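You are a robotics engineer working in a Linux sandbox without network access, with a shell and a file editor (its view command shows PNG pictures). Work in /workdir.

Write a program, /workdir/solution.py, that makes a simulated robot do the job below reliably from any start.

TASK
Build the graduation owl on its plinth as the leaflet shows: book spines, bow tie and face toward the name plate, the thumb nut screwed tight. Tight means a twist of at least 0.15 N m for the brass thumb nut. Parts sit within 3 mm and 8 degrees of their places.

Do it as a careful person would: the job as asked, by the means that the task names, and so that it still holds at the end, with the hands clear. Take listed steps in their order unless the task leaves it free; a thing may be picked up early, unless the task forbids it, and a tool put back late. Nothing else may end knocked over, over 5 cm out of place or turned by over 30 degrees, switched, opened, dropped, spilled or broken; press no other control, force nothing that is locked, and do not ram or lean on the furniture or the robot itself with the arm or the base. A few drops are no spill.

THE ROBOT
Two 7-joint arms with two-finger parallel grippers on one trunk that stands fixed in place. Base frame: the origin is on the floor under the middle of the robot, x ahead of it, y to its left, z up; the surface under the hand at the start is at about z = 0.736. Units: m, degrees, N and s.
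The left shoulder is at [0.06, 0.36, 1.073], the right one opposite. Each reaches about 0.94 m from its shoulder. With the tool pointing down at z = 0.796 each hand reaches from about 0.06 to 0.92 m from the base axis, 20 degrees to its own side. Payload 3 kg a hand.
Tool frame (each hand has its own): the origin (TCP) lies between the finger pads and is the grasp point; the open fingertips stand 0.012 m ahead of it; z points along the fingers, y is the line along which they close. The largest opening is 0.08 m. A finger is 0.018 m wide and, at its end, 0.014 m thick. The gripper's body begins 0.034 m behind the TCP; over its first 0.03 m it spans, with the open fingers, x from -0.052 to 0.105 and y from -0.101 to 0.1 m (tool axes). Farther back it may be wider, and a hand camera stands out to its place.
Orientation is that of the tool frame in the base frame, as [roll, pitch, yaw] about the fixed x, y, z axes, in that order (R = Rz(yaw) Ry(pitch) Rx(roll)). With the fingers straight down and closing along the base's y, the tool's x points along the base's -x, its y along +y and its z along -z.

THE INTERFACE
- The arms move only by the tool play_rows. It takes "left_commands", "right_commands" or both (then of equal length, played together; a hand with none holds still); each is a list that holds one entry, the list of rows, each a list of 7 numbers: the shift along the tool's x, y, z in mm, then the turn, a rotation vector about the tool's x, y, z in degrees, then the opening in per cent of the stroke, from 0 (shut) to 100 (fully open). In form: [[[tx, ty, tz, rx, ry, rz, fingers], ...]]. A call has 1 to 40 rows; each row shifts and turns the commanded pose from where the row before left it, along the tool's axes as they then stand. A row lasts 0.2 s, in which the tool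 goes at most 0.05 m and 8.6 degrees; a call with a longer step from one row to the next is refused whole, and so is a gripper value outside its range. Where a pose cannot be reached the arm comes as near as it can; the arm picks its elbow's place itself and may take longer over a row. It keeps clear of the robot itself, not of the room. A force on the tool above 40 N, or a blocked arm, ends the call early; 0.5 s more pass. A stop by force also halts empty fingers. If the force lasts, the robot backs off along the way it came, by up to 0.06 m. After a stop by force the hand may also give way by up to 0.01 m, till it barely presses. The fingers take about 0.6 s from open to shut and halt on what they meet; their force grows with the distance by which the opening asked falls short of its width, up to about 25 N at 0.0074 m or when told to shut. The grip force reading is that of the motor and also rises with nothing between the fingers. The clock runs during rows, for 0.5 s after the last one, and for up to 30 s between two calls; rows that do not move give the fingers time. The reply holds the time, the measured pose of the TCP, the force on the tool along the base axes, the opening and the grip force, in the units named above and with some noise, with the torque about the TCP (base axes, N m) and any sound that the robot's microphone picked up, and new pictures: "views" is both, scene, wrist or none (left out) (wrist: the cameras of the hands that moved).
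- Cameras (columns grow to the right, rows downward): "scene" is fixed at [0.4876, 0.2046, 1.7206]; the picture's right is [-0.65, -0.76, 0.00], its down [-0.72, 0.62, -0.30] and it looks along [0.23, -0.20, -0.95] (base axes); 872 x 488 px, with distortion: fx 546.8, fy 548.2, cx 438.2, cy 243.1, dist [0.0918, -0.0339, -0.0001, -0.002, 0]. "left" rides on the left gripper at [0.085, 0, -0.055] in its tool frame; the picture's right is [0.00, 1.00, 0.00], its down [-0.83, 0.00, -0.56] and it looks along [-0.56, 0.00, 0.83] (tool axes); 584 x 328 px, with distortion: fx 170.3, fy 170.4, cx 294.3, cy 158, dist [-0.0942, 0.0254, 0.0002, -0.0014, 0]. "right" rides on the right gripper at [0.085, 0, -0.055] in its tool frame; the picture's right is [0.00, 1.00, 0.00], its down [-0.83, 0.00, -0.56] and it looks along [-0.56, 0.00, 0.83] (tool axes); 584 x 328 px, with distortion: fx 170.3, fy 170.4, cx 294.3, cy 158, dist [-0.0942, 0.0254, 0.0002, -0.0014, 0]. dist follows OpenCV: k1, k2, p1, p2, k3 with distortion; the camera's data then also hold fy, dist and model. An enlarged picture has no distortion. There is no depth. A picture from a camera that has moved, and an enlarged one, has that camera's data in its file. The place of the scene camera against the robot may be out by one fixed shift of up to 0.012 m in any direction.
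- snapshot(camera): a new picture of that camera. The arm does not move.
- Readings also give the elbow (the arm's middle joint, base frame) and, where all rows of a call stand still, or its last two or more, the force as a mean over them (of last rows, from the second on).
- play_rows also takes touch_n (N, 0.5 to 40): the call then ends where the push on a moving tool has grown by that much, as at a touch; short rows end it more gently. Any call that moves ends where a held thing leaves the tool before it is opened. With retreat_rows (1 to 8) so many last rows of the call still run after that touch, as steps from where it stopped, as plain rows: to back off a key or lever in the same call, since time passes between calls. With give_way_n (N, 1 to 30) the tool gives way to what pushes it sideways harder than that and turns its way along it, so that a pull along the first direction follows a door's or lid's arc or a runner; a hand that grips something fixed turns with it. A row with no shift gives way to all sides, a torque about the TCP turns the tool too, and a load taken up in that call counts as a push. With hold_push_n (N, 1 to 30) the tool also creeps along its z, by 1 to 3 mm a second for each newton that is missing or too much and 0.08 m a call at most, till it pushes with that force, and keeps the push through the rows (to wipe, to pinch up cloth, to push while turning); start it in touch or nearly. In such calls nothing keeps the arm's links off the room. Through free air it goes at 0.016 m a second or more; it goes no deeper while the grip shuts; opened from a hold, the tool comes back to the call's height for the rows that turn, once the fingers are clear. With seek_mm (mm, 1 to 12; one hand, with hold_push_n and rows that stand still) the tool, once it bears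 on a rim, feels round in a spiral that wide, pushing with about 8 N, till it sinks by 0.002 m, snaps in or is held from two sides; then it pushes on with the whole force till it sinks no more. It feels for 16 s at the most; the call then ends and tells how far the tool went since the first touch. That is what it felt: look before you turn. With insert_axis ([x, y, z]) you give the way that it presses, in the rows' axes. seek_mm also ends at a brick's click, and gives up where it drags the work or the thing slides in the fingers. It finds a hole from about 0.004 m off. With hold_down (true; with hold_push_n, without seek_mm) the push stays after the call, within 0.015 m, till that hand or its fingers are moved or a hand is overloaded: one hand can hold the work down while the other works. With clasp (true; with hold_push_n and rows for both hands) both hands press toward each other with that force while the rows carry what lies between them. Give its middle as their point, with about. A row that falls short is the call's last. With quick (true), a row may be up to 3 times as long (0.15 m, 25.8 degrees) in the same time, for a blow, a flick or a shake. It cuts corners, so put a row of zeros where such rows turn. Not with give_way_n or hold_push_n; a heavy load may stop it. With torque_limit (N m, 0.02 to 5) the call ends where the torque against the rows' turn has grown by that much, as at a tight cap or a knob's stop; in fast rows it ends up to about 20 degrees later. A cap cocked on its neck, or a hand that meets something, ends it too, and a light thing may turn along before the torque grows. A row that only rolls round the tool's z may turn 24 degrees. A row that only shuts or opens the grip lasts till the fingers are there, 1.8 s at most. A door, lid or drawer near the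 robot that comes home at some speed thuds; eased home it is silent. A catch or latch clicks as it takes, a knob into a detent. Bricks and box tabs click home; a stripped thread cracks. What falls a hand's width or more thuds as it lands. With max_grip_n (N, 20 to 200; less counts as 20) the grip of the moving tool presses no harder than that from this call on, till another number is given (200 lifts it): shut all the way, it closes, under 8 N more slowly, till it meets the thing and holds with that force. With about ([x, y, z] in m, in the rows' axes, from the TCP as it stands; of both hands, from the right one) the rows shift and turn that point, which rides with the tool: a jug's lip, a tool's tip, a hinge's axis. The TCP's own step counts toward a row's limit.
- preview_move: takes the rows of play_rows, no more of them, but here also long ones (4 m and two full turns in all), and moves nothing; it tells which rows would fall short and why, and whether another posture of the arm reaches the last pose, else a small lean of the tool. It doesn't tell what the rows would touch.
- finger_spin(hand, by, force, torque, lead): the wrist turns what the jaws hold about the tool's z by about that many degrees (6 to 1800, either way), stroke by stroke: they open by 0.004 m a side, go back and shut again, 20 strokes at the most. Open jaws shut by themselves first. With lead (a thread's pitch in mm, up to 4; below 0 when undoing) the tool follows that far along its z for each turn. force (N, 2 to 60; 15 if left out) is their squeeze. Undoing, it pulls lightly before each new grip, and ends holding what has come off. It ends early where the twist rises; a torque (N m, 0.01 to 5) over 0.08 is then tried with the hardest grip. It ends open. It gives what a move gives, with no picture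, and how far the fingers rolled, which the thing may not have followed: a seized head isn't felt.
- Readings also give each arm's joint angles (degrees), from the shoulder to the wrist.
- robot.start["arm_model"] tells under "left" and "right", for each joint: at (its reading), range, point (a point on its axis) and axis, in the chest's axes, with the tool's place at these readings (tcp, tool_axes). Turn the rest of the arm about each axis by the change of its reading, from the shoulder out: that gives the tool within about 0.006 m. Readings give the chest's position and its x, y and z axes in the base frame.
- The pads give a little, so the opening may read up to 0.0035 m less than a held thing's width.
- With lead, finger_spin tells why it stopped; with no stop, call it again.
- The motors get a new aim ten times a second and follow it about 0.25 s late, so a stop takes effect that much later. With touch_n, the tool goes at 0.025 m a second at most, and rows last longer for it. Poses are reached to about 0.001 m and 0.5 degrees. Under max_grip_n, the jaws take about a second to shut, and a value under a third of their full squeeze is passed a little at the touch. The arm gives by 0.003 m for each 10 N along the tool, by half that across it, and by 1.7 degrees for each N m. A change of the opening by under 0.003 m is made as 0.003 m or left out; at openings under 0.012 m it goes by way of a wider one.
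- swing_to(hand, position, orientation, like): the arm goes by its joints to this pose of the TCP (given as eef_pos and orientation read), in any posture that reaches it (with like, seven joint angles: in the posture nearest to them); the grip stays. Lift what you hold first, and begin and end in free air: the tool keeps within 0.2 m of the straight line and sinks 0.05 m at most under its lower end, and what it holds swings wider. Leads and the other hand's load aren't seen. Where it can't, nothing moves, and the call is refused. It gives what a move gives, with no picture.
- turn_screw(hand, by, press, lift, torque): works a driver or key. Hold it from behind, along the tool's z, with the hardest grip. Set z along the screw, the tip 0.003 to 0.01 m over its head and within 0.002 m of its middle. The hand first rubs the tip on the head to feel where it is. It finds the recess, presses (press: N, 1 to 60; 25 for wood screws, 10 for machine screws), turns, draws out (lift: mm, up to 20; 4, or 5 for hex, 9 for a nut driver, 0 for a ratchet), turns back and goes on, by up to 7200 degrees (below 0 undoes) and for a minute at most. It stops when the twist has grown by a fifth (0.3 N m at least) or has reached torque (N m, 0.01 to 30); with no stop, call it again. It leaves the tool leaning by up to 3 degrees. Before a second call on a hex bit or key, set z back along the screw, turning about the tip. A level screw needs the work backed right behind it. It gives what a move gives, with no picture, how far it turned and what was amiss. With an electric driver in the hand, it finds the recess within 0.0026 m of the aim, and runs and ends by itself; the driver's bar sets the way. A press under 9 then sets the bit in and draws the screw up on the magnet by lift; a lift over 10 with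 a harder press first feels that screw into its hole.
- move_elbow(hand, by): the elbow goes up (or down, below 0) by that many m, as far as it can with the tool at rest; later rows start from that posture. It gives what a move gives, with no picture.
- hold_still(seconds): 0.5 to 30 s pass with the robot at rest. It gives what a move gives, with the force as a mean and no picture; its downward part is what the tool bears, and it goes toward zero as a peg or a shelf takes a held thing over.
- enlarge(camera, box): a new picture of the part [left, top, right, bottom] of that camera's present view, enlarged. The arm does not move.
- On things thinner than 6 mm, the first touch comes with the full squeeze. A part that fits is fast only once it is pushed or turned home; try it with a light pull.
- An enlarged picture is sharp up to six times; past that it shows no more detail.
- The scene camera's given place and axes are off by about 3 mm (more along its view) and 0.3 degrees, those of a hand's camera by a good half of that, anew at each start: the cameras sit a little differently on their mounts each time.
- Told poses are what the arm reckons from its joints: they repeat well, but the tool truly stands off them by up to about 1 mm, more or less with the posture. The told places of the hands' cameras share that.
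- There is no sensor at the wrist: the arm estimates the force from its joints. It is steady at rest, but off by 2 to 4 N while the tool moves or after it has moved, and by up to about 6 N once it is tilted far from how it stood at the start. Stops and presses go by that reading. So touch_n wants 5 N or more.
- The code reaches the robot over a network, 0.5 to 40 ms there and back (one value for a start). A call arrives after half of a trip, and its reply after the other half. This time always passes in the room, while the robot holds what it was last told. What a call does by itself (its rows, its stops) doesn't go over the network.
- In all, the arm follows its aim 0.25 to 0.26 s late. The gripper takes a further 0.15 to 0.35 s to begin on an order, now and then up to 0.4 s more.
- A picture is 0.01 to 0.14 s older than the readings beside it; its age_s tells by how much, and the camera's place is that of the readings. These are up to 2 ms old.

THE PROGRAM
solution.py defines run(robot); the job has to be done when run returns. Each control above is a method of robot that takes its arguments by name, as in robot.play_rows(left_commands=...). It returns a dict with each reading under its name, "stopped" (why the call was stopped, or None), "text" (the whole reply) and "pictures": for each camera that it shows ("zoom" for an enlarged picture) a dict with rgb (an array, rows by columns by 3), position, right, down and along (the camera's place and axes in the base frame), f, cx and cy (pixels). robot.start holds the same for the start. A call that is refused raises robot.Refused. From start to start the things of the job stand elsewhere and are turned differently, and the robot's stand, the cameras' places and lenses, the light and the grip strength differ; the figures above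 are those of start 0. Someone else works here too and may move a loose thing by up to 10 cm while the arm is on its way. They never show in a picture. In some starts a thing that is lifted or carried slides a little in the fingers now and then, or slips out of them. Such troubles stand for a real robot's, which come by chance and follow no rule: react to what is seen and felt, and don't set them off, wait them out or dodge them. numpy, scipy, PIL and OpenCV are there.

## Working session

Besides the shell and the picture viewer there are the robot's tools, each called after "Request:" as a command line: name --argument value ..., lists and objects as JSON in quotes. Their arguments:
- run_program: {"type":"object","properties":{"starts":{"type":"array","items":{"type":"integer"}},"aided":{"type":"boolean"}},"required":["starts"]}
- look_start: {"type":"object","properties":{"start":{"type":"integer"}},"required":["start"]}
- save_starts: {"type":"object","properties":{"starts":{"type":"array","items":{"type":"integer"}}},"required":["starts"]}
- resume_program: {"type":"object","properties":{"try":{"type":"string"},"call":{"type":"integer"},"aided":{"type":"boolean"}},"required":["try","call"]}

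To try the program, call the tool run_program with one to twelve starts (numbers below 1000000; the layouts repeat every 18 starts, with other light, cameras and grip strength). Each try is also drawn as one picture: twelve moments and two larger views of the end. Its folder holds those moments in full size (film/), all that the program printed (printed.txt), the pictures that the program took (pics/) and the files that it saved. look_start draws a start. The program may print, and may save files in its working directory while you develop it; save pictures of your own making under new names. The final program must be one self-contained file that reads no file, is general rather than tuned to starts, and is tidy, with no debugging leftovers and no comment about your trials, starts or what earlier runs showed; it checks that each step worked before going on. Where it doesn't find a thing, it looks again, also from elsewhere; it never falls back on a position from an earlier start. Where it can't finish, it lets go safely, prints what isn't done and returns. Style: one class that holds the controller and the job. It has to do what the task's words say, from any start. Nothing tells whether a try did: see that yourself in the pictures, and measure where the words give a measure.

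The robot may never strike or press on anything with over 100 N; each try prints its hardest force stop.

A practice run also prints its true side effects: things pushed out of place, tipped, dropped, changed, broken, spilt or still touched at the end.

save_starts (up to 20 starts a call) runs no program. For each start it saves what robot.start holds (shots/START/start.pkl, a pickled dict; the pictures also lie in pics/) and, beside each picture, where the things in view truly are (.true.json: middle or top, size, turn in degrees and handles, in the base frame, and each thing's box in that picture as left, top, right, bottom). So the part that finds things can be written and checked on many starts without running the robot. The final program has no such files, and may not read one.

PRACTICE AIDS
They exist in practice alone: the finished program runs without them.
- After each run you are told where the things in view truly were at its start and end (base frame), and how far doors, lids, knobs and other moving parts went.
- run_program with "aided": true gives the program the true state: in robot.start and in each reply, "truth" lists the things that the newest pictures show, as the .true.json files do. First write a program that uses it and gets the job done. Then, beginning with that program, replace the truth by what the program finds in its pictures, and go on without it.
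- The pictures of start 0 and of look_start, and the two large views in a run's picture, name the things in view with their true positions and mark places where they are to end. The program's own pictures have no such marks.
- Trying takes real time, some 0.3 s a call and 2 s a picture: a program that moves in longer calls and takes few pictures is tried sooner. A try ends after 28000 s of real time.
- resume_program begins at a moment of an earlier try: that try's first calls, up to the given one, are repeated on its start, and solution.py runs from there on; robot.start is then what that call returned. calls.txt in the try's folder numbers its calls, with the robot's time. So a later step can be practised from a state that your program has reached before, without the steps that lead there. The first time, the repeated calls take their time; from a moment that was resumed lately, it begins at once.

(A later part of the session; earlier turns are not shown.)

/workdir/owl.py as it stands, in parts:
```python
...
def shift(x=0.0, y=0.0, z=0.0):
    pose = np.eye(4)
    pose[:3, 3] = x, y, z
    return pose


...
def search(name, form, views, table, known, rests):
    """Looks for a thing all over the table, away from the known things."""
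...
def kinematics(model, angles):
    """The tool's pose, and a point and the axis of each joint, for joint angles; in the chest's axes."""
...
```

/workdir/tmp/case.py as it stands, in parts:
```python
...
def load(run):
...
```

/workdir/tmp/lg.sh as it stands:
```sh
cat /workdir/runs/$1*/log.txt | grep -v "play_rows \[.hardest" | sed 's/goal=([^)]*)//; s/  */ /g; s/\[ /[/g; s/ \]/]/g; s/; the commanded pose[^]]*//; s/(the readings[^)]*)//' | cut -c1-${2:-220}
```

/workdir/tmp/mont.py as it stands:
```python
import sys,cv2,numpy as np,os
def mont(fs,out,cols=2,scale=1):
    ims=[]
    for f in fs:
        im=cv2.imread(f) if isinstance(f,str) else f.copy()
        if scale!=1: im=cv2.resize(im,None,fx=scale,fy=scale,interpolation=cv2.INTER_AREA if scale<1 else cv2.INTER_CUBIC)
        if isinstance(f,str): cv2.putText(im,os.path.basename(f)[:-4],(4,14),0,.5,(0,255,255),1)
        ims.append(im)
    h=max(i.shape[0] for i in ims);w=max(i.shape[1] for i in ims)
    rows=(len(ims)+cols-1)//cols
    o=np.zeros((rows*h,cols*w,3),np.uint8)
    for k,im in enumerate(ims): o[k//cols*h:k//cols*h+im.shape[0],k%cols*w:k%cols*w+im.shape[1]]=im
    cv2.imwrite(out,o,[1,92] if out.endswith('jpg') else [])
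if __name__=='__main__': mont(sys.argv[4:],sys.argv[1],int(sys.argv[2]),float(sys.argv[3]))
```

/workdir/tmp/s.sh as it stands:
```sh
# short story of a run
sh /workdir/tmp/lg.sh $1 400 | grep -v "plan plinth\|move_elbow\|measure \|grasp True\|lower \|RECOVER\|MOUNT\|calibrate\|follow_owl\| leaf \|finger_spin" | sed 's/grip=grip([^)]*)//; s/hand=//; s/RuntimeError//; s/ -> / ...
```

```bash
cd /workdir; for r in runs/0[23]*; do [ -f $r/log.txt ] && grep -B6 "left the tool" $r/log.txt | grep -v "hardest press of base, trunk or arm so far: [0-9]* N'\] $" | grep "grasp\|left the tool\|INJECT\|MOUNT\|PUT_DOWN\|SET_ASIDE" | sed 's/moved \[[^]]*\]//; s/  */ /g; s/; the commanded.*//; s/err\[[^]]*\]//' | awk -v r=${r#runs/} '{a[NR%3]=$0} /left the tool/{print r, substr(a[(NR+1)%3],1,75), "|", substr(a[(NR+2)%3],1,60), "|", substr($0,1,50)}'; done
```

```text
026_start1  493 627 grasp True #73 q1.46 (632.7,-245.3,757.0 y-156.7 t0.1)  op25.6 |  493 627 MOUNT (762.0,-5.6,851.7 y-94.1 t0.1) |  494 630 !! play_rows ['stopped in row 6 (right ha
027_start5  |  |  25 1026 !! play_rows ['stopped in row 8 (left han
031_start1  155 196 grasp True #17 q1.58 (629.7,39.8,756.8 y-136.9 t0.7)  op53.3 |  155 196 PUT_DOWN (622.5,162.5,737.2 y90.0 t0.0) |  156 201 !! play_rows ['stopped in row 20 (left ha
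031_start2  72 77 grasp True #7 q1.62 (702.2,199.6,967.5 y92.7 t0.1)  op55.4 |  74 80 grasp True #8 q1.45 (776.1,244.0,947.2 y93.0 t0.3)  o |  76 83 !! play_rows ['heard: thud', 'stopped in ro
032_start39  352 432 grasp True #58 q1.62 (800.3,299.9,766.4 y132.5 t0.2)  op53.6 |  352 432 MOUNT (797.2,75.0,807.5 y-137.0 t0.1) |  353 436 !! play_rows ['stopped in row 18 (left ha
032_start45  604 698 grasp True #68 q1.63 (582.6,-30.8,757.3 y-0.3 t0.3)  op51.4 |  604 698 MOUNT (664.3,254.3,784.1 y0.1 t0.0) |  605 701 !! play_rows ['stopped in row 9 (left han
034_start1001  290 368 grasp True #41 q1.09 (747.6,214.6,763.0 y-100.1 t0.2)  op53.3 |  290 368 MOUNT (640.2,-80.0,804.5 y178.0 t0.1) |  291 370 !! play_rows ['stopped in row 6 (left han
034_start1001  619 786 grasp False #84 q1.61 (740.7,0.8,768.2 y124.5 t90.5)  op33.1 |  619 786 SET_ASIDE |  620 788 !! play_rows ['stopped in row 7 (right ha
034_start1001  674 834 grasp True #88 q1.52 (734.8,-5.2,767.1 y87.4 t90.6)  op34.2 |  674 834 PUT_DOWN (615.0,17.5,742.5 y120.0 t0.0) |  675 843 !! play_rows ['stopped in row 38 (right h
034_start1003  81 112 grasp True #9 q1.69 (690.7,241.4,765.9 y-159.5 t0.6)  op55.6 |  81 112 MOUNT (732.5,97.5,759.2 y75.0 t0.0) |  82 115 !! play_rows ['stopped in row 4 (left hand
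034_start1004  429 671 grasp True #90 q1.47 (619.4,302.3,753.0 y-7.4 t0.2)  op34.6 |  429 671 MOUNT (826.6,-28.6,803.6 y105.0 t0.0) |  430 673 !! play_rows ['stopped in row 7 (left han
034_start1004  430 673 !! play_rows ['stopped in row 7 (left hand): the held thing left t |  751 961 MOUNT (841.6,-92.1,803.6 y-74.8 t0.0) |  752 967 !! play_rows ['stopped in row 17 (right h
034_start1005  189 222 grasp False #29 q1.50 (660.8,172.9,758.6 y-90.1 t0.1)  op51.0 |  189 222 MOUNT (753.5,26.2,787.2 y-147.3 t0.2) |  190 224 !! play_rows ['stopped in row 6 (right ha
```

```bash
cd /workdir; sh tmp/s.sh 034_start1001 165 | grep -v "SURVEY\| ADD \|nip_up\|UNWIND" | sed "s/\['[a-z_]*:[0-9].*\('[a-z_]*:[0-9]*', '[a-z_]*:[0-9]*', '[a-z_]*:[0-9]*'\)\]/\1/" | head -150
```

```text
 50 28 identify 14s z0.7442 wall0.55 doubt [] missing [] #1 q1.29
 55 51 examine red book #2 q1.42 (637.9,91.9,742.0 y120.2 t0.0) err[-0.1 -0.1 -1.0 y0 T0]
 55 51 BRING_IN_REACH done [38, 27, 19, 34, 36, 21, 33, 19, 35, 26, 38]
 55 51 plan red book cost=7.14 left  last=True 1s
 67 92 plan red book cost=4.49 left  last=True 0s
 84 121 plan green book cost=10.89 left  last=False 2s
 96 143 plan green book cost=10.89 left  last=False 2s
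 96 143 PUT_DOWN (642.5,155.0,742.9 y-90.0 t0.0)
 102 154 plan green book cost=3.89 right  last=True 1s
 108 167 RAISED ('the right forearm has no room') 'pick:1640', 'approach:1626', 'travel:1191'
 151 192 identify 1s z0.7428 wall0.55 doubt [] missing [] #16 q1.15
 151 192 plan green book cost=3.88 right  last=True 1s
 152 199 RAISED ('the right forearm has no room') 'pick:1640', 'approach:1619', 'travel:1191'
 197 227 identify 1s z0.7428 wall0.55 doubt [] missing [] #17 q1.16
 197 227 plan green book cost=3.88 right  last=True 1s
 213 250 plan green book cost=1.63 right  last=True 0s
 224 264 grasp False #23 q1.83 moved [1.1 0.2 0.9 -0.1 2.1 -0.1] (640.3,-80.6,948.6 y178.9 t2.4) err[-0.3 -0.7 0.6 y1 T3] op53.3
 233 278 plan blue book cost=12.34 left  last=False 2s
 246 302 plan blue book cost=12.22 left  last=False 1s
 246 302 PUT_DOWN (732.5,112.5,742.8 y-150.0 t0.0)
 252 312 plan blue book cost=4.43 left  last=True 1s
 262 328 plan blue book cost=1.80 left  last=True 0s
 271 338 grasp False #35 q1.58 moved [1.1 0.1 0.7 -0.2 1.9 -0.3] (681.6,-6.6,969.0 y178.9 t2.0) err[-0.1 0.5 1.0 y1 T4] op51.1
 280 352 plan body cost=4.09 left  last=True 1s
 290 368 plan body cost=3.81 left  last=True 0s
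 291 370 !! play_rows ['stopped in row 6 (left hand): the held thing left the tool] 
 291 370 RAISED ('the body has slipped out of the hand') 'travel:1187', 'reach:1112', 'follow:1108'
 334 395 identify 9s z0.7427 wall0.55 doubt [] missing [] #42 q1.15
 334 395 plan body cost=inf 0s
 334 395 FISH_OUT body
 334 395 plan body cost=31.64 left  last=True 0s
 347 425 SET_ASIDE
 351 435 RAISED ('the body is not to be seen') ['add:1861', 'bring:1830']
 393 457 identify 4s z0.7427 wall0.55 doubt [] missing [] #46 q1.13
 393 457 plan body cost=inf 0s
 393 457 FISH_OUT body
 393 457 plan body cost=6.76 left  last=True 0s
 406 485 SET_ASIDE
 412 500 RAISED ('the body is not to be seen') ['add:1861', 'bring:1830']
 454 522 identify 2s z0.7427 wall0.55 doubt [] missing [] #50 q1.15
 454 522 plan body cost=2.09 left  last=True 1s
 467 547 plan body cost=1.07 left  last=True 0s
 483 570 plan wing cost=39.54 left  last=False 2s
 483 570 plan wing cost=70.25 left  last=False 2s
 483 570 plan second wing cost=14.65 right  last=True 2s
 483 570 plan second wing cost=39.51 right  last=True 2s
 483 570 SHIFT_TO plinth ..
 494 615 grasp False #61 q1.33 moved [0.7 -1.6 0.8 0.2 0.2 0.2] (639.3,-79.7,761.8 y177.9 t0.3) err[-1.3 0.4 -0.7 y-0 T0] op10.1
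 494 615 PUT_DOWN (730.0,90.0,742.7 y105.0 t0.0)
 502 628 BRING_IN_REACH done [79, 45, 52, 68, 56, 54, 59, 86, 47, 49, 48]
 502 628 plan wing cost=10.73 right  last=False 1s
 515 654 grasp False #65 q1.47 moved [0.2 0.3 -1.3 -0.2 0.3 -0.2] (597.5,-246.7,763.7 y-171.2 t0.5) err[0.0 -0.6 0.1 y-0 T0] op34.2
 515 654 plan wing cost=10.55 right  last=False 0s
 515 654 PUT_DOWN (639.0,-147.3,757.1 y88.6 t0.0)
 528 671 plan wing cost=0.94 right  last=True 0s
 538 683 grasp FAIL #72 q0.27 moved [0. 0. 0. 0. -0. -0.] (639.3,-150.1,777.7 y88.7 t4.6) err[0.0 -0.0 0.5 y-0 T4] op34.6
 538 683 RAISED ('the wing has turned in the hand') 'bring:1837', 'pick:1651', 'check_grasp:1473'
 539 685 SET_ASIDE
 585 718 identify 3s z0.7427 wall0.55 doubt [] missing [] #73 q1.23
 585 718 plan wing cost=2.46 right  last=True 0s
 595 734 grasp False #76 q1.60 moved [-0.7 0.5 -1.7 -0.6 -0.7 -0.1] (657.6,-29.7,766.4 y-1.5 t65.7) err[0.5 0.1 0.8 y0 T66] op34.6
 595 734 plan wing cost=2.78 right  last=True 0s
 609 753 BRING_IN_REACH done [36, 37, 35, 68, 35, 38, 36, 36, 35, 38, 73]
 609 753 plan second wing cost=35.94 right  last=False 1s
 619 786 grasp False #84 q1.61 moved [0.6 -0.3 -1.5 -0.3 -0.6 0.5] (740.7,0.8,768.2 y124.5 t90.5) err[0.2 -0.6 0.8 y138 T90] op33.1
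 619 786 plan second wing cost=inf 0s
 619 786 SET_ASIDE
 620 788 !! play_rows ['stopped in row 7 (right hand): the held thing left the tool] 
 620 788 RAISED ('the second wing has slipped out of the hand') 'travel:1187', 'reach:1112', 'follow:1108'
 664 814 identify 4s z0.7427 wall0.55 doubt [] missing [] #85 q1.25
 664 814 plan second wing cost=29.17 right  last=False 1s
 674 834 plan second wing cost=23.72 right  last=False 1s
 674 834 PUT_DOWN (615.0,17.5,742.5 y120.0 t0.0)
 675 843 !! play_rows ['stopped in row 38 (right hand): the held thing left the tool] 
 675 843 RAISED ('the second wing has slipped out of the hand') 'travel:1187', 'reach:1112', 'follow:1108'
 719 871 identify 7s z0.7427 wall0.55 doubt ['second wing'] missing [] #89 q1.23
 724 891 examine second wing #90 q1.08 (604.7,37.5,746.1 y-39.7 t90.0) err[-1.3 0.5 -0.1 y107 T90]
 724 891 plan second wing cost=24.65 left  last=False 1s
 734 907 plan second wing cost=21.15 left  last=False 1s
 734 907 PUT_DOWN (660.0,222.5,742.5 y30.0 t0.0)
 740 919 plan second wing cost=2.86 left  last=True 0s
 743 924 RAISED ('the second wing is not where it was') 'pick:1640', 'approach:1620', 'check_surroundings:1445'
 787 950 identify 4s z0.7427 wall0.55 doubt [] missing [] #95 q1.26
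 787 950 plan second wing cost=inf 0s
 787 950 FISH_OUT second wing
 787 950 plan second wing cost=11.04 left  last=True 0s
 798 974 grasp False #98 q1.54 moved [-0.2 -0.6 -0.2 2.3 -0.7 -2.5] (656.3,230.1,788.3 y34.6 t105.2) err[-0.0 -0.2 -0.9 y-0 T106] op46.8
 798 974 SET_ASIDE
 802 986 RAISED ('the second wing is not to be seen') ['add:1861', 'bring:1830']
 844 1009 identify 8s z0.7427 wall0.55 doubt ['second wing'] missing [] #99 q1.23
 848 1026 examine second wing #100 q1.34 (629.1,-40.3,745.4 y166.5 t65.5) err[0.5 0.1 -0.1 y0 T67]
 848 1026 plan second wing cost=4.18 left  last=True 0s
 860 1049 plan second wing cost=1.75 left  last=True 0s
 875 1073 SHIFT_TO plinth ..
 886 1108 PUT_DOWN (660.0,0.0,742.7 y120.0 t0.0)
 888 1110 grasp False #112 q1.37 moved [-1.3 0.1 -0.3 0.1 -0.4 -0.9] (657.8,-0.9,757.3 y121.0 t0.7) err[-0.7 0.8 -0.2 y-0 T0] op10.1
 894 1117 BRING_IN_REACH done [34, 20, 10, 15, 15, 18, 12, 11, 10, 15, 15]
 894 1117 plan collar cost=4.06 right  last=True 1s
 905 1138 plan collar cost=0.00 right  last=True 0s
 921 1158 plan head cost=3.88 right  last=True 0s
 931 1172 grasp False #124 q1.17 moved [1.4 0.4 -0.3 -0.2 1.2 -0.8] (808.4,-55.6,764.4 y-123.6 t1.4) err[0.5 -0.2 0.4 y0 T0] op54.0
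 931 1172 plan head cost=3.21 right  last=True 0s
 947 1196 plan mortarboard cost=0.18 right  last=True 0s
 957 1212 grasp False #132 q1.36 moved [7.9 -0.3 4.1 0.5 18.4 1.2] (842.1,-300.5,755.8 y-14.3 t18.4) err[-4.5 0.9 -7.6 y-1 T0] op55.4
 957 1212 plan mortarboard cost=0.00 right  last=True 0s
 968 1226 !! play_rows ["stopped in row 1 (right hand): the force on the tool changed by as much as was asked] 
 968 1226 follow FAILED right (671.2,-18.5,950.9 y-57.7 t143.4) aim (671.1,-18.7,932.0 y-58.0 t143.3) [-0.7, 41.6, 28.6, 84.2, 19.5, 65.2, -109.0] [-1.4, -1.0, -0.8]
 980 1237 !! play_rows ["stopped in row 1 (right hand): the force on the tool changed by as much as was asked] 
 980 1237 follow FAILED right (670.8,-18.9,950.1 y-58.1 t143.8) aim (670.7,-19.0,932.0 y-58.1 t143.9) [-1.1, 41.7, 29.3, 84.4, 18.6, 64.9, -108.2] [0.4, -2.5, -3.3]
 992 1249 !! play_rows ["stopped in row 1 (right hand): the force on the tool changed by as much as was asked] 
 992 1249 follow FAILED right (671.5,-18.3,948.8 y-57.5 t144.1) aim (671.3,-18.6,931.6 y-57.8 t144.2) [-1.4, 42.3, 29.9, 83.9, 17.5, 65.0, -108.1] [0.6, -2.8, -1.1]
1004 1261 !! play_rows ["stopped in row 1 (right hand): the force on the tool changed by as much as was asked] 
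1004 1261 follow FAILED right (671.0,-18.7,947.9 y-57.7 t145.1) aim (670.8,-18.6,932.0 y-57.8 t145.2) [-1.6, 42.0, 30.3, 84.5, 16.3, 64.3, -107.2] [0.2, -2.0, -0.9]
1005 1262 RAISED ('the mortarboard does not go onto the plinth') ['mount:1780', 'insert:1704']
1030 1276 identify 1s z0.7427 wall0.55 doubt [] missing [] #145 q1.23
1030 1276 plan mortarboard cost=0.00 right  last=True 0s
1043 1293 !! play_rows ["stopped in row 1 (right hand): the force on the tool changed by as much as was asked] 
1043 1293 follow FAILED right (671.2,-19.9,948.1 y-58.8 t143.8) aim (671.2,-19.3,932.5 y-59.0 t143.8) [6.2, 39.9, 19.3, 83.8, 25.6, 66.7, -111.4] [1.0, -1.3, -0.5]
1055 1304 !! play_rows ["stopped in row 1 (right hand): the force on the tool changed by as much as was asked] 
1055 1304 follow FAILED right (671.3,-18.6,947.8 y-58.5 t143.3) aim (671.4,-18.9,932.3 y-58.4 t143.4) [5.0, 40.5, 20.9, 83.5, 24.9, 66.9, -111.2] [1.1, -1.6, -2.3]
1067 1316 !! play_rows ["stopped in row 1 (right hand): the force on the tool changed by as much as was asked] 
1067 1316 follow FAILED right (672.4,-19.3,946.0 y-58.1 t143.5) aim (671.7,-19.2,932.4 y-58.2 t143.5) [4.1, 40.9, 22.1, 83.4, 23.7, 66.5, -111.1] [0.5, -0.7, -0.5]
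1079 1328 !! play_rows ["stopped in row 1 (right hand): the force on the tool changed by as much as was asked] 
1079 1328 follow FAILED right (671.2,-19.5,945.9 y-57.2 t144.6) aim (671.5,-19.5,932.3 y-57.7 t144.9) [3.7, 41.0, 23.0, 83.3, 21.8, 66.5, -110.7] [0.7, -2.2, -0.7]
1080 1330 RAISED ('the mortarboard does not go onto the plinth') ['mount:1780', 'insert:1704']
1105 1343 identify 1s z0.7427 wall0.55 doubt [] missing [] #158 q1.28
1105 1343 plan mortarboard cost=0.00 right  last=True 0s
1118 1361 !! play_rows ["stopped in row 1 (right hand): the force on the tool changed by as much as was asked] 
1118 1361 follow FAILED right (672.0,-19.8,947.1 y-58.5 t144.4) aim (672.0,-19.1,932.1 y-58.5 t144.5) [8.7, 39.9, 16.2, 83.0, 26.7, 67.8, -112.2] [1.4, -2.8, -0.6]
1130 1372 !! play_rows ["stopped in row 1 (right hand): the force on the tool changed by as much as was asked] 
1130 1372 follow FAILED right (672.2,-18.9,946.4 y-58.4 t144.4) aim (671.7,-19.2,932.2 y-58.6 t144.2) [7.6, 40.2, 17.7, 82.9, 25.6, 67.5, -111.6] [-0.3, -1.0, -1.2]
1142 1384 !! play_rows ["stopped in row 1 (right hand): the force on the tool changed by as much as was asked] 
1142 1384 follow FAILED right (671.9,-18.9,945.0 y-58.5 t143.5) aim (671.3,-18.9,932.2 y-58.6 t143.4) [6.2, 40.8, 19.4, 82.8, 25.2, 67.6, -111.5] [1.4, -0.7, -1.5]
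1150 1390 grasp False #169 q0.53 moved [-1.7 0.8 0.7 -1.2 -1.4 -0.5] (574.5,-1.0,970.4 y121.8 t1.8) err[-1.4 0.8 -17.6 y-0 T38] op55.1
1152 1393 grasp FAIL #170 q0.33 moved [0. 0. 0. -0. 0. -0.] (661.2,-2.5,950.7 y120.8 t0.3) err[-0.8 0.6 -17.3 y-0 T36] op55.1
1152 1393 RAISED ('the mortarboard has turned in the hand') 'insert:1692', 'hover:1663', 'check_grasp:1473'
1153 1395 SET_ASIDE
1200 1430 identify 1s z0.7427 wall0.55 doubt [] missing [] #171 q1.21
1200 1430 plan mortarboard cost=0.00 left  last=True 0s
1211 1451 plan mortarboard cost=0.00 left  last=True 0s
1227 1468 BRING_IN_REACH done [2]
1227 1468 plan tassel cost=1.63 right  last=True 0s
1238 1486 plan tassel cost=3.84 right  last=True 0s
1254 1505 plan nut cost=0.27 right  last=True 0s
1264 1521 grasp False #190 q1.80 moved [-0.3 -0.1 -1.9 -0.1 -0.4 -0.] (795.2,-189.5,764.9 y-14.8 t0.4) err[-0.9 0.5 1.3 y5 T0] op23.8
1264 1521 plan nut cost=0.00 right  last=True 0s
1275 1535 !! play_rows ["stopped in row 2 (right hand): the force on the tool changed by as much as was asked] 
1275 1535 follow FAILED right (661.8,-2.3,953.0 y-59.4 t179.9) aim (661.3,-1.8,949.9 y-59.3 t179.9) [14.4, 34.9, 20.3, 88.3, -13.3, 59.2, -82.4] [0.5, -1.1, -1.0]
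1275 1535 TIGHTEN right
1368 2064 END real 2576 built 11
```

```bash
cd /workdir; cat > tmp/t.sh <<'E'
# terse story: run from to width
sh /workdir/tmp/s.sh $1 400 | grep -v "SURVEY\| ADD \|nip_up\|UNWIND\|force on the tool changed" | sed "s/\['[a-z_]*:[0-9].*\('[a-z_]*:[0-9]*', '[a-z_]*:[0-9]*'\)\]/\1/; s/ z0.7[0-9]* wall[0-9.]*//; s/doubt \[\] //; s/missing \[\] //; s/last=True/L/; s/last=False/-/; s/ [0-9]*s$//; s/^ *\([0-9]*\) [0-9]* /\1 /; s/\(FAILED[^[]*\)\[[^]]*\]/\1/" | awk -v a=${2:-0} -v b=${3:-99999} '$1>=a && $1<=b' | cut -c1-${4:-150}
E
sh tmp/t.sh 034_start1004 | head -190
```

```text
50 identify 14s #1 q1.35
55 examine red book #2 q1.53 (588.1,156.6,733.0 y142.5 t0.0) err[0.1 -1.4 -1.0 y-0 T0]
55 BRING_IN_REACH done [148, 140, 139, 138, 140, 141, 142, 140, 144, 142, 142]
55 plan red book cost=11.87 left  -
65 plan red book cost=13.05 left  -
65 PUT_DOWN (602.5,200.0,733.6 y120.0 t0.0)
71 plan red book cost=6.05 left  L
81 plan red book cost=6.44 left  L
97 plan green book cost=9.49 left  -
107 plan green book cost=9.49 left  -
107 PUT_DOWN (602.5,202.5,733.5 y120.0 t0.0)
113 plan green book cost=2.49 left  L
123 plan green book cost=2.48 left  L
139 plan blue book cost=inf
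139 CLEAR_WAY blue book
139 plan blue book cost=inf
139 BRING_IN_REACH done [120, 120, 120, 120, 120, 120, 120, 120, 120, 120, 120]
139 plan blue book cost=inf
139 FISH_OUT blue book
139 plan blue book cost=inf
139 SHIFT_TO tassel ..
139 plan tassel cost=0.27 left  L
149 plan tassel cost=0.00 left  L
149 PUT_DOWN (605.0,117.5,759.5 y0.0 t0.0)
155 plan blue book cost=inf
155 FISH_OUT blue book
155 plan blue book cost=inf
155 SHIFT_TO wing ..
155 plan wing cost=0.00 right  L
166 plan wing cost=0.00 right  L
166 PUT_DOWN (747.5,-82.5,733.3 y150.0 t0.0)
172 plan blue book cost=inf
172 FISH_OUT blue book
172 plan blue book cost=inf
172 SHIFT_TO wing ..
172 plan wing cost=0.00 right  L
182 plan wing cost=0.00 right  L
182 PUT_DOWN (737.5,-77.5,733.3 y150.0 t0.0)
188 plan blue book cost=inf
188 FISH_OUT blue book
188 plan blue book cost=inf
188 SHIFT_TO wing ..
188 plan wing cost=0.00 right  L
198 plan wing cost=0.00 right  L
198 PUT_DOWN (737.5,-77.5,733.3 y150.0 t0.0)
204 plan blue book cost=inf
204 FISH_OUT blue book
204 plan blue book cost=inf
204 SHIFT_TO wing ..
204 plan wing cost=0.00 right  L
214 plan wing cost=0.00 right  L
214 PUT_DOWN (737.5,-77.5,733.3 y180.0 t0.0)
220 plan blue book cost=inf
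220 FISH_OUT blue book
220 plan blue book cost=inf
220 SHIFT_TO wing ..
220 plan wing cost=2.00 right  L
230 plan wing cost=0.00 right  L
230 PUT_DOWN (737.5,-77.5,733.3 y180.0 t0.0)
236 plan blue book cost=inf
236 FISH_OUT blue book
236 plan blue book cost=inf
236 SHIFT_TO wing ..
236 plan wing cost=0.23 right  L
246 plan wing cost=0.00 right  L
246 PUT_DOWN (737.5,-77.5,733.3 y0.0 t0.0)
252 RAISED ('no grip takes the blue book to its place') ['add:1869']
295 identify 4s #55 q1.15
295 plan blue book cost=inf
295 CLEAR_WAY blue book
295 plan blue book cost=inf
295 SHIFT_TO plinth ..
306 PUT_DOWN (820.0,-140.0,733.5 y-30.0 t0.0)
312 BRING_IN_REACH done [120, 120, 120, 33, 120, 31, 33, 35, 120, 31, 120]
312 plan blue book cost=14.69 left  -
322 plan blue book cost=11.29 left  -
322 PUT_DOWN (775.0,175.0,733.2 y-90.0 t0.0)
328 plan blue book cost=2.92 left  L
338 plan blue book cost=2.35 left  L
355 plan body cost=10.42 left  -
365 plan body cost=9.87 left  -
365 PUT_DOWN (662.5,-60.0,733.2 y-90.0 t0.0)
371 plan body cost=2.25 right  L
384 plan body cost=1.27 right  L
400 plan wing cost=35.59 right  L
400 plan wing cost=10.76 right  -
400 plan second wing cost=48.56 left  -
400 plan second wing cost=2.67 left  L
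400 SHIFT_TO plinth ..
412 PUT_DOWN (835.0,-60.0,733.2 y-75.0 t0.0)
418 BRING_IN_REACH done [51, 43, 42, 27, 44, 41, 40, 44, 44]
418 plan wing cost=2.15 left  L
429 plan wing cost=1.38 left  L
430 !! play_rows ['stopped in row 7 (left hand): the held thing left the tool] 
430 RAISED ('the wing has slipped out of the hand') 'reach:1112', 'follow:1108'
473 identify 4s #91 q1.24
473 plan wing cost=22.77 left  -
484 grasp False #94 q1.63 moved [-0.9 0.7 0.2 0.2 -0.2 0.1] (642.4,248.2,756.9 y152.4 t89.8) err[-0.1 0.5 -1.2 y-13 T90] op34.6
484 plan wing cost=21.78 left  -
484 PUT_DOWN (660.0,342.5,733.0 y90.0 t0.0)
490 plan wing cost=4.19 left  L
502 plan wing cost=1.44 left  L
516 BRING_IN_REACH done [13]
516 plan second wing cost=12.79 right  L
527 plan second wing cost=9.83 right  L
534 RAISED ('the hand has no room to set the second wing down') ['mount:1776', 'insert:1695']
559 identify 1s #110 q1.16
559 plan second wing cost=14.90 right  L
566 RAISED ('the hand has no room to set the second wing down') ['mount:1776', 'insert:1695']
591 identify 1s #114 q1.09
591 plan second wing cost=9.68 right  L
598 RAISED ('the hand has no room to set the second wing down') ['mount:1776', 'insert:1695']
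623 identify 1s #118 q1.17
623 plan second wing cost=9.71 right  L
630 RAISED ('the hand has no room to set the second wing down') ['mount:1776', 'insert:1695']
655 identify 1s #122 q1.12
655 plan second wing cost=10.13 right  L
662 RAISED ('the hand has no room to set the second wing down') ['mount:1776', 'insert:1695']
687 identify 1s #126 q1.12
687 plan second wing cost=9.71 right  L
694 RAISED ('the hand has no room to set the second wing down') ['mount:1776', 'insert:1695']
719 identify 1s #130 q1.12
719 plan second wing cost=9.82 right  L
726 RAISED ('the hand has no room to set the second wing down') ['mount:1776', 'insert:1695']
751 identify 1s #134 q1.10
751 plan second wing cost=9.98 right  L
752 !! play_rows ['stopped in row 17 (right hand): the held thing left the tool] 
752 RAISED ('the second wing has slipped out of the hand') 'reach:1112', 'follow:1108'
796 identify 2s #135 q1.10
796 plan second wing cost=36.03 left  -
809 plan second wing cost=25.53 left  -
809 PUT_DOWN (662.5,-60.0,733.0 y90.0 t0.0)
815 plan second wing cost=8.55 right  L
819 RAISED ('the second wing is not where it was') 'approach:1620', 'check_surroundings:1445'
862 identify 4s #140 q1.07
862 plan second wing cost=inf
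862 FISH_OUT second wing
862 plan second wing cost=9.25 right  L
872 SET_ASIDE
876 RAISED ('the second wing is not to be seen') ['add:1861', 'bring:1830']
919 identify 4s #144 q1.07
919 plan second wing cost=27.94 right  -
929 plan second wing cost=27.66 right  -
929 PUT_DOWN (662.5,-60.0,733.0 y-60.0 t0.0)
936 plan second wing cost=8.32 right  L
946 plan second wing cost=4.96 right  L
953 RAISED ('the hand has no room to set the second wing down') ['mount:1776', 'insert:1695']
978 identify 1s #155 q0.98
978 plan second wing cost=5.41 right  L
990 SHIFT_TO plinth ..
1001 grasp False #163 q1.60 moved [0.6 1.5 0.2 -0.2 0.1 0.1] (835.6,-60.4,752.0 y-74.9 t0.1) err[-0.0 -1.3 -0.5 y0 T0] op10.1
1001 PUT_DOWN (787.5,185.0,733.2 y180.0 t0.0)
1004 grasp FAIL #164 q-0.10 moved [0. 0. 0. -0. -0. -0.] (788.8,184.4,747.5 y179.6 t0.2) err[-0.3 30.1 -7.0 y-0 T26] op10.1
1004 RAISED ('the plinth has turned in the hand') 'hover:1663', 'check_grasp:1473'
1004 BRING_IN_REACH done [112, 33, 33, 10, 13, 10, 11]
1005 SET_ASIDE
1007 follow FAILED left (660.5,262.7,906.3 y-149.9 t140.9) aim (660.6,262.2,903.5 y-150.0 t141.0)  [-1.0, -0.4, -0.3]
1050 identify 3s doubt ['plinth'] #165 q1.20
1055 examine plinth #166 q1.14 (595.8,225.0,733.2 y119.7 t0.0) err[0.2 -0.8 -0.3 y-0 T0]
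1055 SHIFT_TO plinth ..
1065 grasp False #169 q0.80 moved [0.8 -1.9 10.2 0.7 1.3 -0.3] (595.8,227.5,745.5 y120.0 t1.7) err[-0.5 0.3 11.9 y-0 T0] op5.4
1065 PUT_DOWN (740.0,245.0,733.2 y150.0 t0.0)
1067 grasp False #170 q1.07 moved [-2.4 1.7 10.3 -0.7 0.1 0.1] (740.9,242.5,736.6 y149.8 t0.9) err[-1.4 -2.0 1.1 y-0 T1] op5.4
1073 BRING_IN_REACH done [143, 17, 15, 133, 135, 133, 131, 134, 23, 24, 25]
1073 plan collar cost=7.10 left  -
1083 plan collar cost=7.24 left  -
1083 PUT_DOWN (663.1,377.9,733.2 y-60.0 t0.0)
1089 plan collar cost=0.63 left  L
1099 plan collar cost=0.89 left  L
1115 plan head cost=1.15 left  L
1125 plan head cost=0.07 left  L
1132 grasp False #188 q1.27 moved [-1.2 -0.2 -1.3 0.2 -4. 0.1] (741.0,160.3,961.3 y150.3 t3.9) err[-1.1 -0.9 0.5 y0 T5] op54.4
1141 plan mortarboard cost=2.52 left  L
1151 plan mortarboard cost=0.00 left  L
1167 BRING_IN_REACH done [4]
1167 plan tassel cost=3.65 left  L
1177 plan tassel cost=0.00 left  L
1188 follow FAILED left (738.0,246.1,938.6 y127.3 t179.3) aim (737.2,247.3,929.2 y127.4 t179.6)  [0.9, -2.5, 1.1]
1196 grasp FAIL #207 q-0.17 moved [0. 0. 0. -0. 0. 0.] (769.7,262.1,951.2 y129.6 t0.2) err[5.4 5.1 -22.7 y-32 T53] op18.7
1196 RAISED ('the tassel has turned in the hand') 'sight:1497', 'check_grasp:1473'
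1197 SET_ASIDE
1199 follow FAILED left (705.0,-70.5,754.3 y-29.7 t153.0) aim (704.6,-70.0,751.4 y-30.0 t153.0)  [3.0, -0.5, 0.7]
1242 identify 5s #208 q1.20
1242 plan tassel cost=10.68 right  -
1247 plan tassel cost=inf
1247 CLEAR_WAY tassel
1247 plan tassel cost=inf
1247 BRING_IN_REACH done [122, 120, 120, 120, 120, 120, 120, 120, 120, 120, 120]
1247 plan tassel cost=inf
1247 FISH_OUT tassel
```

```bash
cd /workdir/tmp; cat > m1.py <<'E'
from case import *
import re
st=pickle.load(open('/workdir/shots/0/start.pkl','rb'))
for run in ['031_start1','031_start2','034_start1001','034_start1003','034_start1004','034_start1005']:
    D=pickle.load(open(f'/workdir/runs/{run}/cases.pkl','rb'))
    if 'joints' not in D: continue
    J={n:(l,r) for n,l,r in D['joints']}
    for line in open(f'/workdir/runs/{run}/log.txt'):
        if 'left the tool' in line:
            n=int(line.split()[0]);h='left' if '(left hand)' in line else 'right'
            p=max(k for k in J if k<n)
            T=[shift(0,0,1.073)@kinematics(st['arm_model'][h],np.array(J[k][h=='right']))[0] for k in(p,n)]
            print(run,n,re.search(r'row \d+',line)[0],h,[(t[:3,3]*1000).round() for t in T],T[1][:3,2].round(2))
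E
python m1.py; cd ..; sh tmp/lg.sh 034_start1004 200 | awk '$1>=978 && $1<=1004' | grep -v "plan plinth" | cut -c1-190;  sh tmp/lg.sh 034_start1004 200 | awk '$1>=1177 && $1<=1196' | grep -v "plan plinth" | cut -c1-190
```

```text
034_start1001 291 row 6 left [array([747., 211., 795.]), array([710., 147., 865.])] [ 0.3   0.5  -0.82]
034_start1001 620 row 7 right [array([742., -28., 778.]), array([705., -39., 787.])] [-0.01 -0.15 -0.99]
034_start1001 675 row 38 right [array([726., -37., 779.]), array([622.,   6., 788.])] [-0.34  0.59 -0.73]
034_start1003 82 row 4 left [array([661., 230., 782.]), array([663., 226., 799.])] [ 0.69  0.22 -0.69]
034_start1004 430 row 7 left [array([625., 302., 785.]), array([668., 240., 807.])] [-0.63 -0.1  -0.77]
034_start1004 752 row 17 right [array([ 550.,   19., 1039.]), array([ 812., -141.,  872.])] [ 0.23  0.17 -0.96]
034_start1005 190 row 6 right [array([661., 141., 778.]), array([686., 126., 892.])] [ 0.08  0.49 -0.87]
 978 1182 identify 1s z0.7332 wall0.67 doubt [] missing [] #155 q0.98
 978 1182 leaf plin[-2.1 -2.3 -0.3 y1 T0] stan[-1.5 -1.0 -0.8 y0 T0] red [-1.7 -2.1 -0.8 y1 T0] gree[-1.7 -1.1 -0.8 y1 T0] blue[-1.7 -1.1 -0.8 y1 T0] body[-0.3 0.3 -0.5 y0 T0] coll[-0.3 -1.4
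 978 1182 ADD second wing
 978 1182 plan second wing -> cost=5.41 hand=right grip=grip(z[-0.3 0.3 -0.9] x[-1. -0.1 0.3] at[1.5 -0.5 32.6]) last=True 0s
 978 1182 MOUNT (842.0,-92.5,803.6 y-74.5 t0.0)
 982 1190 measure body #156 q1.42 (834.7,-59.2,795.1 y-75.0 t0.2) moved [0.1 0.4 -0.4 -0. -0. -0.2] err[-0.3 0.7 -0.9 y0 T0]
 983 1190 grasp True #157 q1.23 moved [0. 0.1 0.1 0.2 0. -0.2] (757.7,-91.6,848.5 y-74.5 t0.2) err[0.0 -0.0 -1.1 y0 T0] op33.8
 984 1193 grasp True #158 q-0.59 moved [0. 0. 0. -0. 0. 0.] (843.3,-90.6,827.2 y-75.0 t0.1) err[-0.4 -0.1 -0.4 y0 T1] op33.8
 986 1196 lower 6 -> 5.92 2s
 986 1196 grasp True #159 q-0.59 moved [0. 0. 0. -0. 0. 0.] (843.4,-90.4,809.3 y-75.0 t0.0) err[-0.4 0.2 -0.4 y0 T1] op33.8
 987 1197 lower 0.00 -> 0.53 2s
 990 1200 measure second wing #160 q1.33 (842.2,-89.4,802.1 y-76.8 t2.8) moved [-1. 1.2 -1.3 2.3 1.4 -1.8] err[0.2 -0.8 -2.2 y-2 T4]
 990 1200 SHIFT_TO plinth ..
 994 1233 measure plinth #161 q1.41 (834.7,-60.0,733.4 y-74.8 t0.0) moved [1.4 1.2 0.2 -0. 0. -0.3] err[-0.6 -1.0 -0.1 y0 T0]
 996 1236 measure plinth #162 q1.44 (834.9,-60.0,733.6 y-74.8 t0.0) moved [0.2 -0. 0.2 0. -0. 0.] err[-0.4 -1.1 0.1 y0 T0]
1001 1243 grasp False #163 q1.60 moved [0.6 1.5 0.2 -0.2 0.1 0.1] (835.6,-60.4,752.0 y-74.9 t0.1) err[-0.0 -1.3 -0.5 y0 T0] op10.1
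1001 1243 PUT_DOWN (787.5,185.0,733.2 y180.0 t0.0)
1004 1253 grasp FAIL #164 q-0.10 moved [0. 0. 0. -0. -0. -0.] (788.8,184.4,747.5 y179.6 t0.2) err[-0.3 30.1 -7.0 y-0 T26] op10.1
1004 1253 RAISED RuntimeError('the plinth has turned in the hand') ['put_down:1679', 'hover:1663', 'check_grasp:1473']
1004 1253 BRING_IN_REACH done [112, 33, 33, 10, 13, 10, 11]
1004 1253 RECOVER
1177 1495 grasp True #202 q1.55 moved [0.2 0. 0.3 -0.2 0.5 -0.4] (617.8,118.9,758.6 y0.1 t29.0) err[0.8 -1.0 1.2 y0 T29] op19.8
1177 1495 plan tassel -> cost=0.00 hand=left grip=grip(z[-0. 0. -1.] x[1. -0. -0.] at[3.5 0.4 13.3]) last=True 0s
1177 1495 MOUNT (739.4,244.7,915.5 y129.7 t0.1)
1183 1504 measure plinth #203 q1.58 (739.6,243.8,733.9 y149.7 t0.2) moved [0.1 -0.7 0.4 -0.2 -0.1 -0.] err[0.7 0.6 0.4 y-0 T0]
1184 1504 grasp True #204 q1.67 moved [0. -0.3 0. -0. -0.6 -1.8] (709.0,192.2,950.4 y131.5 t0.6) err[-0.7 1.8 1.2 y-0 T1] op19.8
1186 1507 grasp True #205 q1.64 moved [-0.1 -0. 0. -0. 0.1 0.1] (739.2,245.0,940.7 y129.9 t0.2) err[-1.2 0.9 1.6 y-0 T1] op19.8
1188 1510 !! play_rows ["stopped in row 2 (left hand): the force on the tool changed by as much as was asked] 
1188 1510 follow FAILED left (738.0,246.1,938.6 y127.3 t179.3) aim (737.2,247.3,929.2 y127.4 t179.6) [14.2, 31.9, -5.7, 93.3, 4.4, 54.6, -45.9] [0.9, -2.5, 1.1]
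1188 1510 lower 0.00 -> 9.38 3s
1195 1516 measure plinth #206 q1.50 (739.4,244.3,733.9 y149.6 t0.1) moved [-0.3 0.4 -0. 0.1 0.1 -0.1] err[0.6 0.9 0.4 y-0 T0]
1196 1516 grasp FAIL #207 q-0.17 moved [0. 0. 0. -0. 0. 0.] (769.7,262.1,951.2 y129.6 t0.2) err[5.4 5.1 -22.7 y-32 T53] op18.7
1196 1516 RAISED RuntimeError('the tassel has turned in the hand') ['mount:1780', 'insert:1690', 'sight:1497', 'check_grasp:1473']
1196 1516 RECOVER
```

```bash
cd /workdir; python tmp/mont.py tmp/m.jpg 3 0.8 runs/034_start1001/ov/{072,132,134,135}.jpg runs/034_start1004/ov/{158,159,160,164,205}.jpg
```

```text
(no output)
```

View /workdir/tmp/m.jpg

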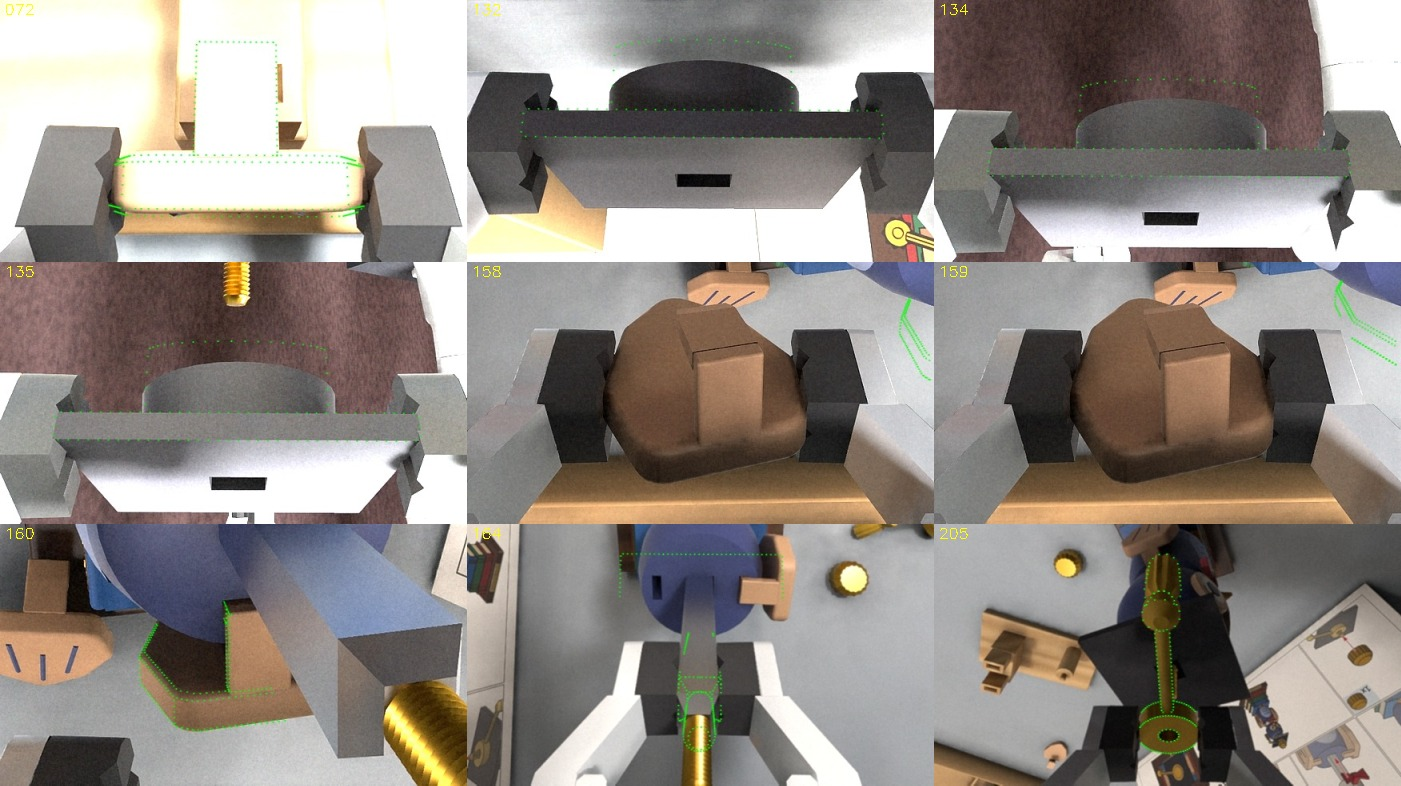

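```bash
cd /workdir; python tmp/mont.py tmp/m.jpg 3 0.8 runs/034_start1004/ov/{161,163}.jpg $(ls runs/034_start1004/pics/{992,993}_*.png 2>/dev/null); sed -n 988,1006p runs/034_start1004/calls.txt | tr '\n' ';'; grep -A12 "^ 990" runs/034_start1004/log.txt | grep "plan plinth" | tail -2 | cut -c1-200; grep "^100[1-4]" runs/034_start1004/log.txt | cut -c1-250
```

```text
988 1198.6 s play_rows;989 1200.4 s play_rows;990 1200.4 s enlarge;991 1226.8 s play_rows;992 1233.3 s play_rows;993 1233.3 s snapshot;994 1233.4 s enlarge;995 1235.7 s play_rows;996 1235.8 s enlarge;997 1238.7 s play_rows;998 1240.2 s play_rows;999 1241.2 s play_rows;1000 1242.7 s play_rows;1001 1242.8 s enlarge;1002 1251.9 s play_rows;1003 1252.8 s play_rows;1004 1252.9 s enlarge;1005 1254.9 s play_rows;1006 1258.8 s play_rows; 990 1200  plan plinth -> cost=6.52 hand=left grip=grip(z[ 0.   0.6 -0.8] x[0.  0.8 0.6] at[ -0.   -1.3 169.5]) goal=(787.5,185.0,733.2 y180.0 t0.0) last=True 0s
1001 1243  plan plinth -> cost=0.00 hand=left grip=grip(z[-0.   0.6 -0.8] x[-0.   0.8  0.6] at[ -0.6  -1.7 169.7]) goal=(787.5,185.0,733.2 y180.0 t0.0) last=True 0s
1001 1243  grasp False #163 q1.60 moved [ 0.6  1.5  0.2 -0.2  0.1  0.1] (835.6,-60.4,752.0 y-74.9 t0.1) err[-0.0 -1.3 -0.5 y0 T0] op10.1
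1001 1243  plan plinth -> cost=0.00 hand=left grip=grip(z[-0.   0.6 -0.8] x[-0.   0.8  0.6] at[ -0.6  -1.7 169.7]) goal=(787.5,185.0,733.2 y180.0 t0.0) last=True 0s
1001 1243  PUT_DOWN (787.5,185.0,733.2 y180.0 t0.0)
1004 1253   grasp FAIL #164 q-0.10 moved [ 0.  0.  0. -0. -0. -0.] (788.8,184.4,747.5 y179.6 t0.2) err[-0.3 30.1 -7.0 y-0 T26] op10.1
1004 1253   RAISED RuntimeError('the plinth has turned in the hand') ['put_down:1679', 'hover:1663', 'check_grasp:1473']
1004 1253 BRING_IN_REACH done [112, 33, 33, 10, 13, 10, 11]
1004 1253 RECOVER
```

View /workdir/tmp/m.jpg

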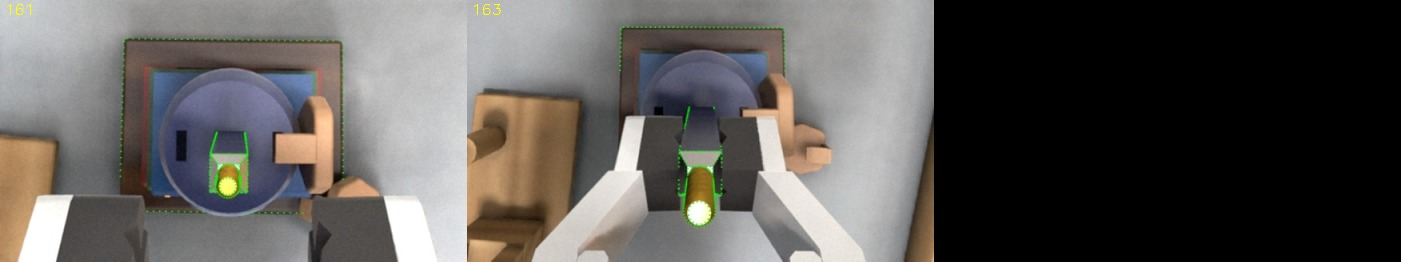

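```bash
cd /workdir/runs/033_start1001; awk '$2>690 && $2<790' calls.txt | awk '{printf "%s:%s:%s ",$1,$2,substr($4,1,4)}'; echo; python - <<'E'
import json,glob
for f in sorted(glob.glob('pics/*.json'),key=lambda f:int(f.split('/')[1].split('_')[0])):
    n=int(f.split('/')[1].split('_')[0])
    if 630<n<730:
        j=json.load(open(f));print(n,f.split('_')[1][0],[round(x*1000) for x in j['position']],end='; ')
E
```

```text
569:691.1:play 570:692.7:play 571:692.7:enla 572:695.5:play 573:696.9:play 574:697.8:play 575:699.3:play 576:699.3:enla 577:702.7:play 578:703.8:play 579:705.5:play 580:709.3:play 581:709.3:enla 582:709.4:enla 583:709.4:enla 584:709.4:enla 585:709.4:enla 586:709.4:enla 587:709.4:snap 588:712.4:play 589:712.4:enla 590:712.4:enla 591:712.5:enla 592:712.5:enla 593:712.5:enla 594:712.5:enla 595:712.5:snap 596:716.3:play 597:719.1:play 598:719.1:enla 599:719.1:enla 600:719.1:enla 601:719.1:enla 602:719.1:enla 603:719.2:enla 604:719.2:snap 605:722.4:play 606:722.4:enla 607:722.4:enla 608:722.4:enla 609:722.4:enla 610:722.4:enla 611:722.4:enla 612:722.5:snap 613:725.5:play 614:725.5:enla 615:725.5:enla 616:725.5:enla 617:725.5:enla 618:725.5:enla 619:725.5:enla 620:725.6:snap 621:740.0:play 622:740.0:enla 623:743.3:play 624:743.3:enla 625:749.9:play 626:750.0:enla 627:750.0:enla 628:750.0:enla 629:750.0:enla 630:750.0:enla 631:750.0:enla 632:750.1:snap 633:753.3:play 634:753.3:enla 635:753.3:enla 636:753.3:enla 637:753.3:enla 638:753.4:enla 639:753.4:enla 640:753.4:snap 641:757.0:play 642:761.2:play 643:761.2:enla 644:761.2:enla 645:761.2:enla 646:761.3:enla 647:761.3:enla 648:761.3:enla 649:761.3:snap 650:764.5:play 651:764.5:enla 652:764.5:enla 653:764.6:enla 654:764.6:enla 655:764.6:enla 656:764.6:enla 657:764.6:snap 658:768.0:play 659:768.1:enla 660:768.1:enla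 661:768.1:enla 662:768.1:enla 663:768.1:enla 664:768.1:enla 665:768.2:snap 666:778.1:play 667:778.1:enla 668:778.1:enla 669:778.1:enla 670:778.2:enla 671:778.2:enla 672:778.2:enla 673:778.2:snap 674:781.2:play 675:781.2:enla 676:781.2:enla 677:781.2:enla 678:781.3:enla 679:781.3:enla 680:781.3:enla 681:781.3:snap 682:785.1:play 683:787.9:play 684:787.9:enla 685:787.9:enla 686:787.9:enla 687:787.9:enla 688:788.0:enla 689:788.0:enla 690:788.0:snap 
632 z [594, 200, 1094]; 633 z [594, 200, 1094]; 634 z [594, 200, 1094]; 635 z [594, 200, 1094]; 636 z [594, 200, 1094]; 637 z [594, 200, 1094]; 638 l [594, 200, 1094]; 641 z [464, -281, 1095]; 642 z [464, -281, 1095]; 643 z [464, -281, 1095]; 644 z [464, -281, 1095]; 645 z [464, -281, 1095]; 646 z [464, -281, 1095]; 647 r [464, -281, 1095]; 649 z [594, -82, 1095]; 650 z [594, -82, 1095]; 651 z [594, -82, 1095]; 652 z [594, -82, 1095]; 653 z [594, -82, 1095]; 654 z [594, -82, 1095]; 655 r [594, -82, 1095]; 657 z [464, 18, 1097]; 658 z [464, 18, 1097]; 659 z [464, 18, 1097]; 660 z [464, 18, 1097]; 661 z [464, 18, 1097]; 662 z [464, 18, 1097]; 663 r [464, 18, 1097]; 665 z [574, -478, 862]; 668 z [541, -557, 863]; 670 z [634, -241, 1096]; 671 z [634, -241, 1096]; 672 z [634, -241, 1096]; 673 z [634, -241, 1096]; 674 z [634, -241, 1096]; 675 z [634, -241, 1096]; 676 r [634, -241, 1096]; 678 z [434, -122, 1097]; 679 z [434, -122, 1097]; 680 z [434, -122, 1097]; 681 z [434, -122, 1097]; 682 z [434, -122, 1097]; 683 z [434, -122, 1097]; 684 r [434, -122, 1097]; 687 z [644, 70, 1095]; 688 z [644, 70, 1095]; 689 z [644, 70, 1095]; 690 z [644, 70, 1095]; 691 z [644, 70, 1095]; 692 z [644, 70, 1095]; 693 l [644, 70, 1095]; 695 z [433, 161, 1094]; 696 z [433, 161, 1094]; 697 z [433, 161, 1094]; 698 z [433, 161, 1094]; 699 z [433, 161, 1094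]; 700 z [433, 161, 1094]; 701 l [433, 161, 1094]; 703 z [634, 340, 1095]; 704 z [634, 340, 1095]; 705 z [634, 340, 1095]; 706 z [634, 340, 1095]; 707 z [634, 340, 1095]; 708 z [634, 340, 1095]; 709 l [634, 340, 1095]; 711 z [465, 330, 1094]; 712 z [465, 330, 1094]; 713 z [465, 330, 1094]; 714 z [465, 330, 1094]; 715 z [465, 330, 1094]; 716 z [465, 330, 1094]; 717 l [465, 330, 1094]; 719 z [593, 200, 1094]; 720 z [593, 200, 1094]; 721 z [593, 200, 1094]; 722 z [593, 200, 1094]; 723 z [593, 200, 1094]; 724 z [593, 200, 1094]; 725 l [593, 200, 1094]; 729 z [464, -282, 1096]; 
```

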